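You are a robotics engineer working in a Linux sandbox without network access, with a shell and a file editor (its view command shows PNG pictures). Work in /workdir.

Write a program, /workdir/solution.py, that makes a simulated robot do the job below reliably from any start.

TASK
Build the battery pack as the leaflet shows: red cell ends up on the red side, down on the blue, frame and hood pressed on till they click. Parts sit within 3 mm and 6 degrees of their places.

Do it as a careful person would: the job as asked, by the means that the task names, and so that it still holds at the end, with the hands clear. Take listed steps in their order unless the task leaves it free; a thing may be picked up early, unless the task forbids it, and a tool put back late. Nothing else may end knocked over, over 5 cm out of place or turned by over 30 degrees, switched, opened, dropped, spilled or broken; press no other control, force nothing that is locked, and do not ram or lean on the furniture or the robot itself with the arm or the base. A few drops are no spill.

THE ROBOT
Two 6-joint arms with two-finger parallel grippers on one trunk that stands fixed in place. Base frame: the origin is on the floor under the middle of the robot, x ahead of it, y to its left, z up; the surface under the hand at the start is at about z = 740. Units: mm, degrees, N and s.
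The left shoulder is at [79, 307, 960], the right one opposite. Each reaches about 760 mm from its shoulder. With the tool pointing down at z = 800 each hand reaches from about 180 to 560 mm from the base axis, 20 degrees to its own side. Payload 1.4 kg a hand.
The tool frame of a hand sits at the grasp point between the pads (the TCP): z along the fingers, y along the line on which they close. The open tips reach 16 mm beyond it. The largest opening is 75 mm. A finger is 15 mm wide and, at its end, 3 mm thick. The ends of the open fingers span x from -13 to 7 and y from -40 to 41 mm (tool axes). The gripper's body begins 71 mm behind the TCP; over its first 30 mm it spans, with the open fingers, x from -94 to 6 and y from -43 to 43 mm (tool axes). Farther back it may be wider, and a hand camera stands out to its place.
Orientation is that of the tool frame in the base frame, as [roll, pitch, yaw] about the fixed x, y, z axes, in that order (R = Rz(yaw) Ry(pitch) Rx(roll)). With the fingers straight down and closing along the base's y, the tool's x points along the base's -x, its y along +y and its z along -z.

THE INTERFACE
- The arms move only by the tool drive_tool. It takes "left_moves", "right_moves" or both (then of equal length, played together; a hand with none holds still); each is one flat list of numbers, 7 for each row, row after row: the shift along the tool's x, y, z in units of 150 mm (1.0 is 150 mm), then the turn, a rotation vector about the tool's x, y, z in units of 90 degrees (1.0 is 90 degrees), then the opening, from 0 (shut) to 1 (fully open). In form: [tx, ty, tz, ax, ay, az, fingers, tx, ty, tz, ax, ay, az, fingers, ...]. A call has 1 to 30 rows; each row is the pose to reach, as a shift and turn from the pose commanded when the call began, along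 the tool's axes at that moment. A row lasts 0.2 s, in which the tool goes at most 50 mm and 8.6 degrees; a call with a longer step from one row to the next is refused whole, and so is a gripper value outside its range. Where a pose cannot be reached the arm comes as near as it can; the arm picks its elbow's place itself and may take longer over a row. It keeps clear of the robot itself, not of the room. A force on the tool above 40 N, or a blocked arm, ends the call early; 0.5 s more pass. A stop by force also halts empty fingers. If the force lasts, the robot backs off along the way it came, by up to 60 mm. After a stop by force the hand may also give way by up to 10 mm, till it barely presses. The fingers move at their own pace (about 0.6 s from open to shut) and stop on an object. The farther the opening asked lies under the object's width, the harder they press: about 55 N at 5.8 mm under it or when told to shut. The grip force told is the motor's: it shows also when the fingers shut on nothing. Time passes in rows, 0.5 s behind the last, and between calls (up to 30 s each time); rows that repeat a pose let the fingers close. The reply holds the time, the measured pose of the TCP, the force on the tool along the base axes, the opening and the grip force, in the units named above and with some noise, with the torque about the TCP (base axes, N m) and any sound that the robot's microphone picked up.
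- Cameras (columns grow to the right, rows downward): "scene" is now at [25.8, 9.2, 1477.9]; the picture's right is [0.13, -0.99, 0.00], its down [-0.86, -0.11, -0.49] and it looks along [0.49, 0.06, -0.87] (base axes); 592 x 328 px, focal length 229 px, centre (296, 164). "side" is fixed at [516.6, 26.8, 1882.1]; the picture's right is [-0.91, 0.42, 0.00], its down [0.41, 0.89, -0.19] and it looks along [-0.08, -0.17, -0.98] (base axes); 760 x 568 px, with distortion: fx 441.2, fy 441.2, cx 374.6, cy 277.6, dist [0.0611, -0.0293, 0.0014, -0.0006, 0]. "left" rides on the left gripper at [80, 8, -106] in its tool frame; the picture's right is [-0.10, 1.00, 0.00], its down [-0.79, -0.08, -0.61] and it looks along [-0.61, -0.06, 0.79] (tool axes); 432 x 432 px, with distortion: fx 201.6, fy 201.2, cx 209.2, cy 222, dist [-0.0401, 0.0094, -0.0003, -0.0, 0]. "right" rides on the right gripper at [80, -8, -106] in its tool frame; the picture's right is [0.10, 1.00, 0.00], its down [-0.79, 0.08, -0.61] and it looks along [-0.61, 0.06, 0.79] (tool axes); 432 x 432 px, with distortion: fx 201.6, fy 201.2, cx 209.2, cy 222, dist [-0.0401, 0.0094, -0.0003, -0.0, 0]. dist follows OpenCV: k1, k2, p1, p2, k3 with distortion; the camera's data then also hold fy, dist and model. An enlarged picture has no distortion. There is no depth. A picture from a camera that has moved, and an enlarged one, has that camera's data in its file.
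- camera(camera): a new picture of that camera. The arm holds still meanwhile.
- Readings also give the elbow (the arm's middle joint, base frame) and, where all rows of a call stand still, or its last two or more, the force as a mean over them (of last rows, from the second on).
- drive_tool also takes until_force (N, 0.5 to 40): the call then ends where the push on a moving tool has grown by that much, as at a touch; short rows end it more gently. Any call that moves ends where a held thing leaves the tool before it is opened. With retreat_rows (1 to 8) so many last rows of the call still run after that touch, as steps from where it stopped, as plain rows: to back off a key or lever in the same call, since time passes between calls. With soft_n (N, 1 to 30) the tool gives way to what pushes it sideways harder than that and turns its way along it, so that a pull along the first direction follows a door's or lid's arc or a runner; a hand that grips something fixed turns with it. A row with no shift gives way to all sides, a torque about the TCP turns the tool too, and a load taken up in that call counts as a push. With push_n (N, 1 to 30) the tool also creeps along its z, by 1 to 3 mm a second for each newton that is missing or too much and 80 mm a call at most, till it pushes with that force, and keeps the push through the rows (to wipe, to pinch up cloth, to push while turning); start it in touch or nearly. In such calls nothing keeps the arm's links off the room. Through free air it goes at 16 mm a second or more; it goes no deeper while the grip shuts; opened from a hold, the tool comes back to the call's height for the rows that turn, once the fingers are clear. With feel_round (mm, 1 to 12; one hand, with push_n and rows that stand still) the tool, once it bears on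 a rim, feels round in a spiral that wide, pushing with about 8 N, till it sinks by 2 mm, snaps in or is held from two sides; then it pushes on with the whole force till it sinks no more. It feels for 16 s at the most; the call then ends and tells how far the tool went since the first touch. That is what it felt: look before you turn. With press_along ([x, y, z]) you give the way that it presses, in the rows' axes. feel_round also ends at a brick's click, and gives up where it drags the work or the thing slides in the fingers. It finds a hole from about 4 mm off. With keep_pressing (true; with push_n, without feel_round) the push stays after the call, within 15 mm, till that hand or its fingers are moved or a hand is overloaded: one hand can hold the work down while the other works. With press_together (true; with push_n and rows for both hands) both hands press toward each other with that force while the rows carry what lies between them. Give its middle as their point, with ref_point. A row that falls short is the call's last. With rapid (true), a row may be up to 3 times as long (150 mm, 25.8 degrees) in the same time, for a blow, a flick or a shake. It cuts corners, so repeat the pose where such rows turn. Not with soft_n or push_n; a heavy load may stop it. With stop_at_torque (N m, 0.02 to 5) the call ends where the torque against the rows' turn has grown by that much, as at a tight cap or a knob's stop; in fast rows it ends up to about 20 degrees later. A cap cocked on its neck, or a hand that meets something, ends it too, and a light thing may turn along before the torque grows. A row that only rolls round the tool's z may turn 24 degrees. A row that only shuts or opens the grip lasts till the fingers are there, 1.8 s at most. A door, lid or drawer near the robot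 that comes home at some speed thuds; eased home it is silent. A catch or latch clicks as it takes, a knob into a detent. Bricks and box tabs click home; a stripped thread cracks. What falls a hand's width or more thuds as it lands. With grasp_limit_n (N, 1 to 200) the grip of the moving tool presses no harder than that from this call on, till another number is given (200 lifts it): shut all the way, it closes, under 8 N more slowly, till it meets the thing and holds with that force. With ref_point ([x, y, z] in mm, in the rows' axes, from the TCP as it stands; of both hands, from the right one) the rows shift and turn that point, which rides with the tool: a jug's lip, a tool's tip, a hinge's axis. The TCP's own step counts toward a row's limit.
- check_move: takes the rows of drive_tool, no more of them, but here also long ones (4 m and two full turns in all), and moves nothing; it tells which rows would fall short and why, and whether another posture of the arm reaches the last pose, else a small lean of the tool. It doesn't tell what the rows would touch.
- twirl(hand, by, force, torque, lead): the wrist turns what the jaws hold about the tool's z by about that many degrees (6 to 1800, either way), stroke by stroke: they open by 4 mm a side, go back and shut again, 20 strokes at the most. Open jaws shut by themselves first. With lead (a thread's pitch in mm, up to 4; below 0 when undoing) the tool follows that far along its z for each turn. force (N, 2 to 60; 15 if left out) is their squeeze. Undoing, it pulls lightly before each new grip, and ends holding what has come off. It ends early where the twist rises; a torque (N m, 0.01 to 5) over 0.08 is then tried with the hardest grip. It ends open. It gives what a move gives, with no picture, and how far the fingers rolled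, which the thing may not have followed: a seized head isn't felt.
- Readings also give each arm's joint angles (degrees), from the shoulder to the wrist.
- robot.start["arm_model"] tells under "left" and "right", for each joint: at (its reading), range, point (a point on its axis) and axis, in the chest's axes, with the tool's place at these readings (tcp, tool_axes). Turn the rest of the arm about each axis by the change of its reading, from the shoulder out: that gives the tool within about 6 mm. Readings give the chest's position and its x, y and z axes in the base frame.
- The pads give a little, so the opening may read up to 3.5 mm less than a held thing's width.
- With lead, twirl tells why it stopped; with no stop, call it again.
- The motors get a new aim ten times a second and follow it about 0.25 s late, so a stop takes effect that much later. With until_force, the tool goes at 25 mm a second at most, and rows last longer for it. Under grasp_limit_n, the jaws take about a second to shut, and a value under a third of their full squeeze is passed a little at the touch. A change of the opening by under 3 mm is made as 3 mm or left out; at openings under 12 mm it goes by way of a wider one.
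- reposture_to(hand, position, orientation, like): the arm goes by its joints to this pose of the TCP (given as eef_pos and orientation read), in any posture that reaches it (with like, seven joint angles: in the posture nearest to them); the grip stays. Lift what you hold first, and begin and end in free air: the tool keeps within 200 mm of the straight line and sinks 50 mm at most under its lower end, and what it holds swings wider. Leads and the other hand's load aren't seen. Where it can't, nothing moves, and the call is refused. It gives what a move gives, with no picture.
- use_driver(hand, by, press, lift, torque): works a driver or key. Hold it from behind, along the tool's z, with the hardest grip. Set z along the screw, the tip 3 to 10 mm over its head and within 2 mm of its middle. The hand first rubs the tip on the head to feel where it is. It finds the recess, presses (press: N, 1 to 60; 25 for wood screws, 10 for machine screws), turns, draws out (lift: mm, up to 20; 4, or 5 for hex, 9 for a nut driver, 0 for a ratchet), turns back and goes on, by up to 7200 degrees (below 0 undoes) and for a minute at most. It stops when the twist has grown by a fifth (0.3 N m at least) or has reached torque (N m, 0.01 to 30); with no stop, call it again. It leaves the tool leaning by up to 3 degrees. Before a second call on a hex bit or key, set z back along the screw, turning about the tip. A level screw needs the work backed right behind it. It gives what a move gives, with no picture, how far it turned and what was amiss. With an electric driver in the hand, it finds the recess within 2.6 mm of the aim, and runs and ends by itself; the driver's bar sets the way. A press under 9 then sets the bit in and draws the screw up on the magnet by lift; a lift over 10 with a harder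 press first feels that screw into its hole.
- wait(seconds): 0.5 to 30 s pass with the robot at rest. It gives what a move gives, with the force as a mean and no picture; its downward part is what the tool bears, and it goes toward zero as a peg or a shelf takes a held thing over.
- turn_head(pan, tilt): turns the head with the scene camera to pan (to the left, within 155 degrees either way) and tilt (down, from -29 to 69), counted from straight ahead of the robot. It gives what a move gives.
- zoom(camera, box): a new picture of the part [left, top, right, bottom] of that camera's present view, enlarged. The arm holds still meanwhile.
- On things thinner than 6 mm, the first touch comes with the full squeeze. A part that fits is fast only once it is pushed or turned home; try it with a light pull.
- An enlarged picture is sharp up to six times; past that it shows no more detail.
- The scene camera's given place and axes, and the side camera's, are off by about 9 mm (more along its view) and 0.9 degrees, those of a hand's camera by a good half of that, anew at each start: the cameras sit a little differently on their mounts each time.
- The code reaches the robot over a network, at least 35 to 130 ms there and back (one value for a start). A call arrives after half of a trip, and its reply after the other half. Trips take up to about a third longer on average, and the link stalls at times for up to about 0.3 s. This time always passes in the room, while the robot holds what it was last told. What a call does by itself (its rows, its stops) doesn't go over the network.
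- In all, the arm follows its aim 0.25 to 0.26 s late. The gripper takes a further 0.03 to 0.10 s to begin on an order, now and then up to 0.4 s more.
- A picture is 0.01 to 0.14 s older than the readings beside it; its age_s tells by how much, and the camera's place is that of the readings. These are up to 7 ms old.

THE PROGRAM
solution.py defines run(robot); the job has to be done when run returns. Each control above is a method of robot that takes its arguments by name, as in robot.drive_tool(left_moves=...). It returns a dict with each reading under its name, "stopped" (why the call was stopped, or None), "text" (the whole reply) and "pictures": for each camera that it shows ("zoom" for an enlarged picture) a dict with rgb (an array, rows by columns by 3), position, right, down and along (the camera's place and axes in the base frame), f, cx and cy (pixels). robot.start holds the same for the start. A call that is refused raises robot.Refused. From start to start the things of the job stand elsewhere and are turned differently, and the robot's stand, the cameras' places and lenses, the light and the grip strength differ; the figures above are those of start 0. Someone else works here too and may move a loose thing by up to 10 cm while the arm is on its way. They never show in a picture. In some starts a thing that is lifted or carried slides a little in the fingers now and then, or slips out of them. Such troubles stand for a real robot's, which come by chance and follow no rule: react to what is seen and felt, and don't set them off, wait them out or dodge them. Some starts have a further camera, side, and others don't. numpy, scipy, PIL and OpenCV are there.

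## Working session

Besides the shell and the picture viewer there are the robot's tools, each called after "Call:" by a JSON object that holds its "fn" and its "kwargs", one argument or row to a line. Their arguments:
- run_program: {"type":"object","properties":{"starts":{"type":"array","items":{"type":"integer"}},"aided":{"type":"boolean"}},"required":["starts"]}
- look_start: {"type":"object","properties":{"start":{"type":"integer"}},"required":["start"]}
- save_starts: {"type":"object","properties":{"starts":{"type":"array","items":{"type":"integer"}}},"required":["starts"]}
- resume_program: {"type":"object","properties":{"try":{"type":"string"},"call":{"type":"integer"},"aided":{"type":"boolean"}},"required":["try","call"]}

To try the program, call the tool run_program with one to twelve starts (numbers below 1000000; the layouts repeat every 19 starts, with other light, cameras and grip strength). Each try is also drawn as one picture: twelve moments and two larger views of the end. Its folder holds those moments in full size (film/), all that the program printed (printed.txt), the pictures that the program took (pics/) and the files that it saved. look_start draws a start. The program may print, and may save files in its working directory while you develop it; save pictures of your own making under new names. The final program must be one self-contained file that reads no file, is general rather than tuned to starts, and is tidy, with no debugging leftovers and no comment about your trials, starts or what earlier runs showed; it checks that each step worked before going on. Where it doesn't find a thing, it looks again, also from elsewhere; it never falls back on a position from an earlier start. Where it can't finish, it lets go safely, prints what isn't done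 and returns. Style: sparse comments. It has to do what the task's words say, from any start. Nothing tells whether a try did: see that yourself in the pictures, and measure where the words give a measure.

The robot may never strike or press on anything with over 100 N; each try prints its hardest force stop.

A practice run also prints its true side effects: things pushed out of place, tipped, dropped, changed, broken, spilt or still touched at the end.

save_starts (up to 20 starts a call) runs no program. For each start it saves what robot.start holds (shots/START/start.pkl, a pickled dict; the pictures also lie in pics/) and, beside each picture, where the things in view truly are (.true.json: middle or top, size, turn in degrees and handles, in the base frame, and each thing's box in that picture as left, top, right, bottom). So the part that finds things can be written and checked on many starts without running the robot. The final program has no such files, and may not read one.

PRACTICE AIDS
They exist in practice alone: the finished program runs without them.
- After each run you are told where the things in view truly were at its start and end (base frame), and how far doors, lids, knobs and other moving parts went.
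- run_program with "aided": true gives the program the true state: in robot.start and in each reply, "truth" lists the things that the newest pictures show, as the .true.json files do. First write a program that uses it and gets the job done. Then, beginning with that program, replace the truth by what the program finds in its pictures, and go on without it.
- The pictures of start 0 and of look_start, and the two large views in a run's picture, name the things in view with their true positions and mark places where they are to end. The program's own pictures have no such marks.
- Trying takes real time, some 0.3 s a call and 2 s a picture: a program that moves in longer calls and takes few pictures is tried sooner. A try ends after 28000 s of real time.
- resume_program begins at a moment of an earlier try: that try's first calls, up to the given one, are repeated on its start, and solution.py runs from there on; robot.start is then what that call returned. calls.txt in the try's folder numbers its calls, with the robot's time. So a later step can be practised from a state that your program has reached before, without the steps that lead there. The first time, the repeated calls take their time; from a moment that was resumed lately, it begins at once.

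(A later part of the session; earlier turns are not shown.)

Call:
{"fn": "run_program", "kwargs": {
  "starts": [251,68,240,252,253,254,255,256,257,260,261,262]
}}

```text
start 251: the program ran to its end; ended at 1027 s after 557 calls; force stops 0; side effects: none; picture: runs/068_start251/film.png
truly, at the start (base frame, mm): green pack cell middle [529.0, 118.0, 775.0], turned -177.0 degrees; green pack cell middle [581.0, 427.0, 775.0], turned 128.0 degrees; green pack cell middle [412.0, 242.0, 775.0], turned 25.0 degrees; green pack cell middle [558.0, 258.0, 779.0], turned -98.0 degrees; green pack cell middle [515.0, 315.0, 779.0], turned -98.0 degrees; green pack cell middle [572.0, 357.0, 779.0], turned -98.0 degrees; red bus bar middle [674.0, -107.0, 754.0], turned 80.0 degrees; blue bus bar middle [335.0, -342.0, 754.0], turned 143.0 degrees; green circuit board middle [502.0, 27.0, 749.0], turned 95.0 degrees; white spacer frame middle [399.0, 108.0, 749.0], turned 55.0 degrees; clear pack hood middle [784.0, -212.0, 773.0], turned -161.0 degrees; yellow cell holder middle [540.0, 311.0, 751.0], turned -98.0 degrees; thing middle [571.0, 665.0, 778.0], turned -90.0 degrees
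truly, at the end (base frame, mm): green pack cell middle [617.0, 34.0, 789.0], turned -177.0 degrees; green pack cell middle [617.0, 60.0, 789.0], turned 98.0 degrees; green pack cell middle [616.0, 86.0, 789.0], turned 11.0 degrees; green pack cell middle [643.0, 86.0, 789.0], turned -105.0 degrees; green pack cell middle [643.0, 34.0, 789.0], turned -123.0 degrees; green pack cell middle [642.0, 60.0, 789.0], turned -124.0 degrees; red bus bar middle [617.0, 60.0, 838.0], turned -90.0 degrees; blue bus bar middle [643.0, 60.0, 838.0], turned -90.0 degrees; green circuit board middle [629.0, 60.0, 842.0], turned -91.0 degrees; white spacer frame middle [630.0, 60.0, 822.0], turned 90.0 degrees; clear pack hood middle [630.0, 60.0, 824.0], turned 90.0 degrees
The pack is built.

start 68: the program ran to its end; ended at 1080 s after 589 calls; force stops 0; side effects: none; picture: runs/068_start68/film.png
truly, at the start (base frame, mm): green pack cell middle [351.0, -31.0, 775.0], turned 24.0 degrees; green pack cell middle [639.0, 47.0, 775.0], turned 121.0 degrees; green pack cell middle [562.0, 160.0, 775.0], turned -179.0 degrees; green pack cell middle [504.0, 139.0, 779.0], turned -88.0 degrees; green pack cell middle [452.0, 187.0, 779.0], turned -88.0 degrees; green pack cell middle [500.0, 239.0, 779.0], turned -88.0 degrees; red bus bar middle [779.0, -210.0, 754.0], turned -179.0 degrees; blue bus bar middle [383.0, -342.0, 754.0], turned 68.0 degrees; green circuit board middle [491.0, -60.0, 749.0], turned 131.0 degrees; white spacer frame middle [531.0, -264.0, 749.0], turned -58.0 degrees; clear pack hood middle [505.0, -411.0, 773.0], turned -22.0 degrees; thing middle [571.0, 515.0, 778.0], turned -90.0 degrees; yellow cell holder middle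 [477.0, 188.0, 751.0], turned -88.0 degrees; thing middle [569.0, -695.0, 779.0], turned -90.0 degrees
truly, at the end (base frame, mm): green pack cell middle [616.0, -117.0, 789.0], turned 8.0 degrees; green pack cell middle [617.0, -90.0, 789.0], turned 93.0 degrees; green pack cell middle [617.0, -65.0, 789.0], turned 163.0 degrees; green pack cell middle [642.0, -116.0, 789.0], turned -92.0 degrees; green pack cell middle [643.0, -91.0, 789.0], turned -124.0 degrees; green pack cell middle [643.0, -64.0, 789.0], turned -107.0 degrees; red bus bar middle [616.0, -91.0, 838.0], turned -90.0 degrees; blue bus bar middle [642.0, -91.0, 838.0], turned -90.0 degrees; green circuit board middle [628.0, -91.0, 842.0], turned -90.0 degrees; white spacer frame middle [630.0, -91.0, 822.0], turned -90.0 degrees; clear pack hood middle [630.0, -91.0, 824.0], turned 90.0 degrees
Setback: the right arm was stopped
The pack is built.

start 240: the program ran to its end; ended at 1075 s after 577 calls; force stops 0; side effects: none; picture: runs/068_start240/film.png
truly, at the start (base frame, mm): green pack cell middle [563.0, 60.0, 775.0], turned 19.0 degrees; green pack cell middle [483.0, -40.0, 775.0], turned 91.0 degrees; green pack cell middle [500.0, 65.0, 775.0], turned 178.0 degrees; green pack cell middle [484.0, 221.0, 779.0], turned -105.0 degrees; green pack cell middle [449.0, 282.0, 779.0], turned -105.0 degrees; green pack cell middle [510.0, 317.0, 779.0], turned -105.0 degrees; red bus bar middle [419.0, -493.0, 754.0], turned 51.0 degrees; blue bus bar middle [369.0, -95.0, 754.0], turned -14.0 degrees; green circuit board middle [398.0, -294.0, 749.0], turned 60.0 degrees; white spacer frame middle [552.0, -215.0, 749.0], turned 150.0 degrees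; clear pack hood middle [642.0, -390.0, 773.0], turned 73.0 degrees; yellow cell holder middle [473.0, 275.0, 751.0], turned -105.0 degrees; thing middle [521.0, 565.0, 778.0], turned -90.0 degrees; pack base middle [580.0, -40.0, 781.0], turned -90.0 degrees; thing middle [627.0, 565.0, 778.0], turned -90.0 degrees
truly, at the end (base frame, mm): green pack cell middle [567.0, -40.0, 789.0], turned 34.0 degrees; green pack cell middle [567.0, -66.0, 789.0], turned 81.0 degrees; green pack cell middle [567.0, -14.0, 789.0], turned 178.0 degrees; green pack cell middle [593.0, -40.0, 789.0], turned -145.0 degrees; green pack cell middle [593.0, -65.0, 789.0], turned -135.0 degrees; green pack cell middle [593.0, -14.0, 789.0], turned -135.0 degrees; red bus bar middle [567.0, -39.0, 838.0], turned -90.0 degrees; blue bus bar middle [593.0, -39.0, 838.0], turned -90.0 degrees; green circuit board middle [580.0, -39.0, 842.0], turned -90.0 degrees; white spacer frame middle [580.0, -40.0, 822.0], turned 90.0 degrees; clear pack hood middle [580.0, -40.0, 824.0], turned 89.0 degrees
The pack is built.

start 252: the program ran to its end; ended at 1040 s after 567 calls; force stops 0; side effects: none; picture: runs/068_start252/film.png
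truly, at the start (base frame, mm): green pack cell middle [464.0, 456.0, 775.0], turned 21.0 degrees; green pack cell middle [570.0, 77.0, 775.0], turned -17.0 degrees; green pack cell middle [488.0, 143.0, 775.0], turned 130.0 degrees; green pack cell middle [597.0, 266.0, 779.0], turned -103.0 degrees; green pack cell middle [560.0, 326.0, 779.0], turned -103.0 degrees; green pack cell middle [620.0, 363.0, 779.0], turned -103.0 degrees; red bus bar middle [656.0, -124.0, 754.0], turned 67.0 degrees; blue bus bar middle [531.0, -228.0, 754.0], turned -130.0 degrees; green circuit board middle [420.0, 47.0, 749.0], turned -117.0 degrees; white spacer frame middle [445.0, -90.0, 749.0], turned -160.0 degrees; clear pack hood middle [372.0, -341.0, 773.0], turned -20.0 degrees; thing middle [619.0, -545.0, 779.0], turned -90.0 degrees; yellow cell holder middle [584.0, 320.0, 751.0], turned -103.0 degrees
truly, at the end (base frame, mm): green pack cell middle [668.0, 86.0, 789.0], turned -12.0 degrees; green pack cell middle [668.0, 60.0, 789.0], turned -26.0 degrees; green pack cell middle [667.0, 34.0, 789.0], turned 130.0 degrees; green pack cell middle [694.0, 86.0, 789.0], turned -124.0 degrees; green pack cell middle [694.0, 60.0, 789.0], turned -132.0 degrees; green pack cell middle [694.0, 34.0, 789.0], turned -152.0 degrees; red bus bar middle [667.0, 61.0, 838.0], turned -90.0 degrees; blue bus bar middle [693.0, 61.0, 838.0], turned -90.0 degrees; green circuit board middle [680.0, 61.0, 842.0], turned -90.0 degrees; white spacer frame middle [681.0, 60.0, 822.0], turned -90.0 degrees; clear pack hood middle [681.0, 60.0, 824.0], turned 90.0 degrees
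Setback: the blue bus bar is not where it was
The pack is built.

start 253: the program ran to its end; ended at 985 s after 529 calls; force stops 0; side effects: none; picture: runs/068_start253/film.png
truly, at the start (base frame, mm): green pack cell middle [573.0, 174.0, 775.0], turned 70.0 degrees; green pack cell middle [441.0, 166.0, 775.0], turned 174.0 degrees; green pack cell middle [390.0, 401.0, 775.0], turned -165.0 degrees; green pack cell middle [544.0, 307.0, 779.0], turned -102.0 degrees; green pack cell middle [506.0, 366.0, 779.0], turned -102.0 degrees; green pack cell middle [565.0, 404.0, 779.0], turned -102.0 degrees; red bus bar middle [464.0, 36.0, 754.0], turned -171.0 degrees; blue bus bar middle [348.0, -388.0, 754.0], turned -91.0 degrees; green circuit board middle [630.0, -274.0, 749.0], turned -55.0 degrees; white spacer frame middle [507.0, -224.0, 749.0], turned 141.0 degrees; clear pack hood middle [759.0, -329.0, 773.0], turned 21.0 degrees; yellow cell holder middle [530.0, 361.0, 751.0], turned -102.0 degrees
truly, at the end (base frame, mm): green pack cell middle [617.0, 59.0, 789.0], turned 70.0 degrees; green pack cell middle [617.0, 33.0, 789.0], turned 171.0 degrees; green pack cell middle [617.0, 85.0, 789.0], turned 158.0 degrees; green pack cell middle [643.0, 59.0, 789.0], turned -132.0 degrees; green pack cell middle [643.0, 33.0, 789.0], turned -130.0 degrees; green pack cell middle [642.0, 85.0, 789.0], turned -144.0 degrees; red bus bar middle [616.0, 59.0, 838.0], turned -90.0 degrees; blue bus bar middle [642.0, 59.0, 838.0], turned -90.0 degrees; green circuit board middle [629.0, 60.0, 842.0], turned -89.0 degrees; white spacer frame middle [629.0, 59.0, 822.0], turned 90.0 degrees; clear pack hood middle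 [629.0, 59.0, 824.0], turned 90.0 degrees
Setback: the red bus bar is not where it was
The pack is built.

start 254: the program ran to its end; ended at 1021 s after 552 calls; force stops 0; side effects: none; picture: runs/068_start254/film.png
truly, at the start (base frame, mm): green pack cell middle [486.0, 36.0, 775.0], turned 20.0 degrees; green pack cell middle [431.0, 24.0, 775.0], turned 10.0 degrees; green pack cell middle [564.0, 316.0, 775.0], turned 80.0 degrees; green pack cell middle [623.0, 168.0, 779.0], turned -58.0 degrees; green pack cell middle [554.0, 183.0, 779.0], turned -58.0 degrees; green pack cell middle [570.0, 252.0, 779.0], turned -58.0 degrees; red bus bar middle [519.0, -330.0, 754.0], turned 56.0 degrees; blue bus bar middle [433.0, -454.0, 754.0], turned 179.0 degrees; green circuit board middle [471.0, -101.0, 749.0], turned -126.0 degrees; white spacer frame middle [572.0, -203.0, 749.0], turned -5.0 degrees; clear pack hood middle [777.0, -327.0, 773.0], turned 22.0 degrees; thing middle [571.0, 565.0, 778.0], turned -90.0 degrees; pack base middle [630.0, -40.0, 781.0], turned -90.0 degrees
truly, at the end (base frame, mm): green pack cell middle [616.0, -15.0, 789.0], turned 11.0 degrees; green pack cell middle [617.0, -67.0, 789.0], turned -10.0 degrees; green pack cell middle [617.0, -40.0, 789.0], turned 40.0 degrees; green pack cell middle [643.0, -66.0, 789.0], turned -77.0 degrees; green pack cell middle [643.0, -40.0, 789.0], turned -86.0 degrees; green pack cell middle [643.0, -14.0, 789.0], turned -85.0 degrees; red bus bar middle [616.0, -41.0, 838.0], turned -90.0 degrees; blue bus bar middle [642.0, -41.0, 838.0], turned -91.0 degrees; green circuit board middle [629.0, -41.0, 842.0], turned -90.0 degrees; white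 spacer frame middle [629.0, -41.0, 822.0], turned 90.0 degrees; clear pack hood middle [629.0, -41.0, 824.0], turned 90.0 degrees
Setback: the blue bus bar is not where it was
Setback: the right arm was stopped
The pack is built.

start 255: the program ran to its end; ended at 1456 s after 709 calls; force stops 0; side effects: none; picture: runs/068_start255/film.png
truly, at the start (base frame, mm): green pack cell middle [706.0, 105.0, 775.0], turned 11.0 degrees; green pack cell middle [619.0, 76.0, 775.0], turned -162.0 degrees; green pack cell middle [495.0, 59.0, 775.0], turned -165.0 degrees; green pack cell middle [572.0, 216.0, 779.0], turned -68.0 degrees; green pack cell middle [507.0, 243.0, 779.0], turned -68.0 degrees; green pack cell middle [535.0, 308.0, 779.0], turned -68.0 degrees; red bus bar middle [561.0, -386.0, 754.0], turned 90.0 degrees; blue bus bar middle [473.0, -495.0, 754.0], turned -119.0 degrees; green circuit board middle [429.0, -223.0, 749.0], turned 83.0 degrees; white spacer frame middle [511.0, -97.0, 749.0], turned -17.0 degrees; clear pack hood middle [675.0, -334.0, 773.0], turned -152.0 degrees; yellow cell holder middle [530.0, 253.0, 751.0], turned -68.0 degrees; pack base middle [680.0, -40.0, 781.0], turned -90.0 degrees; thing middle [621.0, 565.0, 778.0], turned -90.0 degrees
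truly, at the end (base frame, mm): green pack cell middle [739.0, 156.0, 751.0], turned 17.0 degrees; green pack cell middle [667.0, -66.0, 789.0], turned -169.0 degrees; green pack cell middle [666.0, -40.0, 789.0], turned 175.0 degrees; green pack cell middle [693.0, -67.0, 789.0], turned -99.0 degrees; green pack cell middle [693.0, -40.0, 789.0], turned -100.0 degrees; green pack cell middle [692.0, -14.0, 789.0], turned -85.0 degrees; red bus bar middle [561.0, -386.0, 754.0], turned 90.0 degrees; blue bus bar middle [473.0, -495.0, 754.0], turned -119.0 degrees; green circuit board middle [429.0, -223.0, 749.0], turned 83.0 degrees; white spacer frame middle [511.0, -97.0, 749.0], turned -17.0 degrees; clear pack hood middle [675.0, -334.0, 773.0], turned -152.0 degrees
Setback: the left arm was stopped
Not done: cell with its red end up, frame, blue bus bar, red bus bar, circuit board, hood

start 256: the program ran to its end; ended at 868 s after 467 calls; force stops 0; side effects: none; picture: runs/068_start256/film.png
truly, at the start (base frame, mm): green pack cell middle [554.0, 284.0, 775.0], turned 102.0 degrees; green pack cell middle [416.0, 232.0, 775.0], turned -115.0 degrees; green pack cell middle [469.0, 256.0, 775.0], turned 156.0 degrees; green pack cell middle [493.0, 349.0, 779.0], turned -92.0 degrees; green pack cell middle [445.0, 400.0, 779.0], turned -92.0 degrees; green pack cell middle [496.0, 449.0, 779.0], turned -92.0 degrees; red bus bar middle [321.0, -124.0, 754.0], turned -107.0 degrees; blue bus bar middle [497.0, -40.0, 754.0], turned -93.0 degrees; green circuit board middle [485.0, 139.0, 749.0], turned -84.0 degrees; white spacer frame middle [354.0, 146.0, 749.0], turned 36.0 degrees; clear pack hood middle [728.0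, -62.0, 773.0], turned -97.0 degrees; yellow cell holder middle [470.0, 400.0, 751.0], turned -92.0 degrees
truly, at the end (base frame, mm): green pack cell middle [617.0, 160.0, 789.0], turned 79.0 degrees; green pack cell middle [617.0, 134.0, 789.0], turned -124.0 degrees; green pack cell middle [617.0, 186.0, 789.0], turned 156.0 degrees; green pack cell middle [643.0, 134.0, 789.0], turned -132.0 degrees; green pack cell middle [643.0, 186.0, 789.0], turned -113.0 degrees; green pack cell middle [643.0, 160.0, 789.0], turned -119.0 degrees; red bus bar middle [616.0, 161.0, 838.0], turned -90.0 degrees; blue bus bar middle [642.0, 161.0, 838.0], turned -90.0 degrees; green circuit board middle [629.0, 161.0, 842.0], turned -90.0 degrees; white spacer frame middle [630.0, 160.0, 822.0], turned 90.0 degrees; clear pack hood middle [630.0, 160.0, 824.0], turned 90.0 degrees
Setback: the right arm was stopped
The pack is built.

start 257: the program ran to its end; ended at 1030 s after 563 calls; force stops 0; side effects: none; picture: runs/068_start257/film.png
truly, at the start (base frame, mm): green pack cell middle [582.0, 251.0, 775.0], turned -121.0 degrees; green pack cell middle [750.0, 132.0, 775.0], turned -93.0 degrees; green pack cell middle [451.0, 7.0, 775.0], turned 155.0 degrees; green pack cell middle [506.0, 183.0, 779.0], turned -64.0 degrees; green pack cell middle [439.0, 206.0, 779.0], turned -64.0 degrees; green pack cell middle [462.0, 273.0, 779.0], turned -64.0 degrees; red bus bar middle [556.0, -474.0, 754.0], turned -166.0 degrees; blue bus bar middle [500.0, -395.0, 754.0], turned -14.0 degrees; green circuit board middle [559.0, -295.0, 749.0], turned -23.0 degrees; white spacer frame middle [511.0, -170.0, 749.0], turned -5.0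 degrees; clear pack hood middle [710.0, -235.0, 773.0], turned -21.0 degrees; yellow cell holder middle [462.0, 217.0, 751.0], turned -64.0 degrees; thing middle [621.0, 565.0, 778.0], turned -90.0 degrees
truly, at the end (base frame, mm): green pack cell middle [667.0, -66.0, 789.0], turned -108.0 degrees; green pack cell middle [667.0, -14.0, 789.0], turned -113.0 degrees; green pack cell middle [666.0, -40.0, 789.0], turned 136.0 degrees; green pack cell middle [693.0, -66.0, 789.0], turned -95.0 degrees; green pack cell middle [693.0, -40.0, 789.0], turned -100.0 degrees; green pack cell middle [693.0, -14.0, 789.0], turned -96.0 degrees; red bus bar middle [666.0, -40.0, 838.0], turned -90.0 degrees; blue bus bar middle [693.0, -40.0, 838.0], turned -91.0 degrees; green circuit board middle [679.0, -40.0, 842.0], turned -90.0 degrees; white spacer frame middle [680.0, -40.0, 822.0], turned 90.0 degrees; clear pack hood middle [680.0, -40.0, 824.0], turned 89.0 degrees
Setback: the blue bus bar has shifted too far in the fingers
The pack is built.

start 260: the program ran to its end; ended at 817 s after 450 calls; force stops 0; side effects: none; picture: runs/068_start260/film.png
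truly, at the start (base frame, mm): green pack cell middle [629.0, 63.0, 775.0], turned -51.0 degrees; green pack cell middle [489.0, 49.0, 775.0], turned -92.0 degrees; green pack cell middle [595.0, 12.0, 775.0], turned 7.0 degrees; green pack cell middle [521.0, 113.0, 779.0], turned -83.0 degrees; green pack cell middle [466.0, 156.0, 779.0], turned -83.0 degrees; green pack cell middle [510.0, 212.0, 779.0], turned -83.0 degrees; red bus bar middle [507.0, -421.0, 754.0], turned 54.0 degrees; blue bus bar middle [647.0, -311.0, 754.0], turned -69.0 degrees; green circuit board middle [482.0, -96.0, 749.0], turned -117.0 degrees; white spacer frame middle [333.0, -116.0, 749.0], turned 115.0 degrees; clear pack hood middle [331.0, -307.0, 773.0], turned 85.0 degrees; thing middle [571.0, 465.0, 778.0], turned -90.0 degrees; pack base middle [630.0, -140.0, 781.0], turned -90.0 degrees; yellow cell holder middle [490.0, 159.0, 751.0], turned -83.0 degrees; thing middle [571.0, 675.0, 778.0], turned -90.0 degrees; thing middle [677.0, 465.0, 778.0], turned -90.0 degrees
truly, at the end (base frame, mm): green pack cell middle [617.0, -114.0, 789.0], turned -59.0 degrees; green pack cell middle [617.0, -140.0, 789.0], turned -111.0 degrees; green pack cell middle [617.0, -166.0, 789.0], turned -12.0 degrees; green pack cell middle [643.0, -166.0, 789.0], turned -102.0 degrees; green pack cell middle [643.0, -140.0, 789.0], turned -124.0 degrees; green pack cell middle [643.0, -114.0, 789.0], turned -103.0 degrees; red bus bar middle [617.0, -140.0, 838.0], turned -90.0 degrees; blue bus bar middle [643.0, -140.0, 838.0], turned -90.0 degrees; green circuit board middle [630.0, -141.0, 842.0], turned -90.0 degrees; white spacer frame middle [630.0, -140.0, 822.0], turned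 90.0 degrees; clear pack hood middle [630.0, -140.0, 824.0], turned 89.0 degrees
The pack is built.

start 261: the program ran to its end; ended at 1038 s after 543 calls; force stops 0; side effects: none; picture: runs/068_start261/film.png
truly, at the start (base frame, mm): green pack cell middle [528.0, 654.0, 775.0], turned -154.0 degrees; green pack cell middle [516.0, 372.0, 775.0], turned 18.0 degrees; green pack cell middle [406.0, 261.0, 775.0], turned -151.0 degrees; green pack cell middle [428.0, 398.0, 779.0], turned -87.0 degrees; green pack cell middle [376.0, 446.0, 779.0], turned -87.0 degrees; green pack cell middle [423.0, 498.0, 779.0], turned -87.0 degrees; red bus bar middle [458.0, -92.0, 754.0], turned 68.0 degrees; blue bus bar middle [402.0, 161.0, 754.0], turned 95.0 degrees; green circuit board middle [499.0, 69.0, 749.0], turned -23.0 degrees; white spacer frame middle [538.0, -87.0, 749.0], turned -97.0 degrees; clear pack hood middle [739.0, -105.0, 773.0], turned -34.0 degrees; thing middle [569.0, -345.0, 779.0], turned -90.0 degrees; yellow cell holder middle [401.0, 447.0, 751.0], turned -87.0 degrees; thing middle [677.0, -345.0, 779.0], turned -90.0 degrees
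truly, at the end (base frame, mm): green pack cell middle [617.0, 286.0, 789.0], turned 166.0 degrees; green pack cell middle [617.0, 260.0, 789.0], turned 10.0 degrees; green pack cell middle [617.0, 234.0, 789.0], turned -151.0 degrees; green pack cell middle [643.0, 234.0, 789.0], turned -128.0 degrees; green pack cell middle [643.0, 286.0, 789.0], turned -117.0 degrees; green pack cell middle [643.0, 260.0, 789.0], turned -102.0 degrees; red bus bar middle [617.0, 260.0, 838.0], turned -90.0 degrees; blue bus bar middle [643.0, 260.0, 838.0], turned -90.0 degrees; green circuit board middle [629.0, 261.0, 842.0], turned -90.0 degrees; white spacer frame middle [630.0, 260.0, 822.0], turned -90.0 degrees; clear pack hood middle [630.0, 260.0, 824.0], turned 90.0 degrees
Setback: the fingers missed the frame
The pack is built.

start 262: the program ran to its end; ended at 2622 s after 1778 calls; force stops 0; side effects: tp cell2 on the floor; picture: runs/068_start262/film.png
truly, at the start (base frame, mm): green pack cell middle [671.0, 223.0, 775.0], turned -95.0 degrees; green pack cell middle [615.0, 351.0, 775.0], turned -135.0 degrees; green pack cell middle [359.0, 362.0, 775.0], turned 93.0 degrees; green pack cell middle [526.0, 289.0, 779.0], turned -98.0 degrees; green pack cell middle [483.0, 345.0, 779.0], turned -98.0 degrees; green pack cell middle [540.0, 388.0, 779.0], turned -98.0 degrees; red bus bar middle [414.0, -347.0, 754.0], turned -61.0 degrees; blue bus bar middle [394.0, -82.0, 754.0], turned -5.0 degrees; green circuit board middle [489.0, 135.0, 749.0], turned -141.0 degrees; white spacer frame middle [535.0, -107.0, 749.0], turned -142.0 degrees; clear pack hood middle [553.0, -250.0, 773.0], turned -48.0 degrees; thing middle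 [569.0, -545.0, 779.0], turned -90.0 degrees; yellow cell holder middle [508.0, 342.0, 751.0], turned -98.0 degrees
truly, at the end (base frame, mm): green pack cell middle [617.0, 34.0, 789.0], turned -115.0 degrees; green pack cell middle [616.0, 60.0, 789.0], turned -165.0 degrees; green pack cell middle [-1961.0, 1437.0, 11.0], turned -123.0 degrees; green pack cell middle [643.0, 60.0, 789.0], turned -127.0 degrees; green pack cell middle [643.0, 34.0, 789.0], turned -138.0 degrees; green pack cell middle [643.0, 86.0, 789.0], turned -120.0 degrees; red bus bar middle [414.0, -347.0, 754.0], turned -61.0 degrees; blue bus bar middle [394.0, -82.0, 754.0], turned -5.0 degrees; green circuit board middle [489.0, 135.0, 749.0], turned -141.0 degrees; white spacer frame middle [535.0, -107.0, 749.0], turned -142.0 degrees; clear pack hood middle [553.0, -250.0, 773.0], turned -48.0 degrees
Setback: the left arm was stopped
Setback: the cell with its red end up is not seen
Setback: the cell with its red end up is not seen
Setback: the cell with its red end up is not seen
Setback: the cell with its red end up is not seen
Setback: the cell with its red end up is not where it was
Setback: the cell with its red end up is not seen
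Setback: the cell with its red end up is not seen
Setback: the cell with its red end up is not seen
Setback: the cell with its red end up is not seen
Setback: the cell with its red end up is not seen
Setback: the cell with its red end up is not seen
Setback: the cell with its red end up is not seen
Setback: the cell with its red end up is not seen
Setback: the cell with its red end up is not seen
Setback: the cell with its red end up is not seen
Setback: the cell with its red end up is not seen
Setback: the cell with its red end up is not seen
Not done: cell with its red end up, frame, blue bus bar, red bus bar, circuit board, hood
```

```bash
cd /workdir; ls; wc -l *.py
```

```text
__pycache__
arm.py
bb.py
bd.py
bs.py
build.py
cal.py
cal2.py
cal3.py
d.py
dbg.py
dev.py
dirm.py
dist.py
dr.py
e1.py
e2.py
e3.py
e_.py
ed.py
eyes.py
f141.py
gd.py
gd2.py
gd3.py
hc.py
hd.py
hh.py
hi.py
hl.py
hl2.py
hm.py
hq.py
hs.py
hs2.py
job.py
kin.py
lag2.py
lag3.py
lagd.py
lay.py
lg
lint.py
mem.py
mg.py
mont.py
old
parts.py
pics
pl.py
plan.py
pm.py
qd.py
runs
shots
sm.py
sm2.py
solution.py
sreg.list
sreg.py
sregc.py
start0
stress.py
stt.py
survey.py
sv.py
syn.py
syn1.py
syn_a.txt
syn_b.txt
t11.py
t12.py
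tb.py
tc.py
tcl.py
tf.py
th.py
th2.py
thd.py
tl.py
tl2.py
tl3.py
tl_a.txt
tl_b.txt
tp.py
tq.py
tq2.py
tq_a.txt
tq_b.txt
tr.py
tr2.py
trace_.py
ts.py
tt.py
tt2.py
tw.py
vis.py
wq.py
x1.py
x2.py
x3.py
x4.py
x5.py
x6.py
xb.sh
xbegin.py
   231 arm.py
    14 bb.py
    10 bd.py
    18 bs.py
     9 build.py
    28 cal.py
    15 cal2.py
    14 cal3.py
     8 d.py
     5 dbg.py
    29 dev.py
    13 dirm.py
    16 dist.py
    14 dr.py
   264 e1.py
   133 e2.py
    47 e3.py
   113 e_.py
     7 ed.py
   361 eyes.py
    34 f141.py
    26 gd.py
    19 gd2.py
    27 gd3.py
    26 hc.py
    10 hd.py
    13 hh.py
    18 hi.py
     6 hl.py
    10 hl2.py
    15 hm.py
    17 hq.py
    20 hs.py
    19 hs2.py
   479 job.py
   123 kin.py
    13 lag2.py
    24 lag3.py
     8 lagd.py
    10 lay.py
    24 lint.py
    14 mem.py
    21 mg.py
    12 mont.py
   230 parts.py
     9 pl.py
   489 plan.py
    14 pm.py
     7 qd.py
    18 sm.py
    14 sm2.py
  2405 solution.py
    10 sreg.py
    11 sregc.py
    23 stress.py
    18 stt.py
   208 survey.py
    12 sv.py
    62 syn.py
    14 syn1.py
    10 t11.py
     5 t12.py
    18 tb.py
    15 tc.py
    30 tcl.py
    22 tf.py
    18 th.py
    13 th2.py
    13 thd.py
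    12 tl.py
    13 tl2.py
    15 tl3.py
    32 tp.py
    21 tq.py
    24 tq2.py
    18 tr.py
    18 tr2.py
    20 trace_.py
    11 ts.py
    24 tt.py
    32 tt2.py
    15 tw.py
   280 vis.py
    11 wq.py
    14 x1.py
    26 x2.py
    22 x3.py
    12 x4.py
    19 x5.py
    51 x6.py
    14 xbegin.py
  6729 total
```

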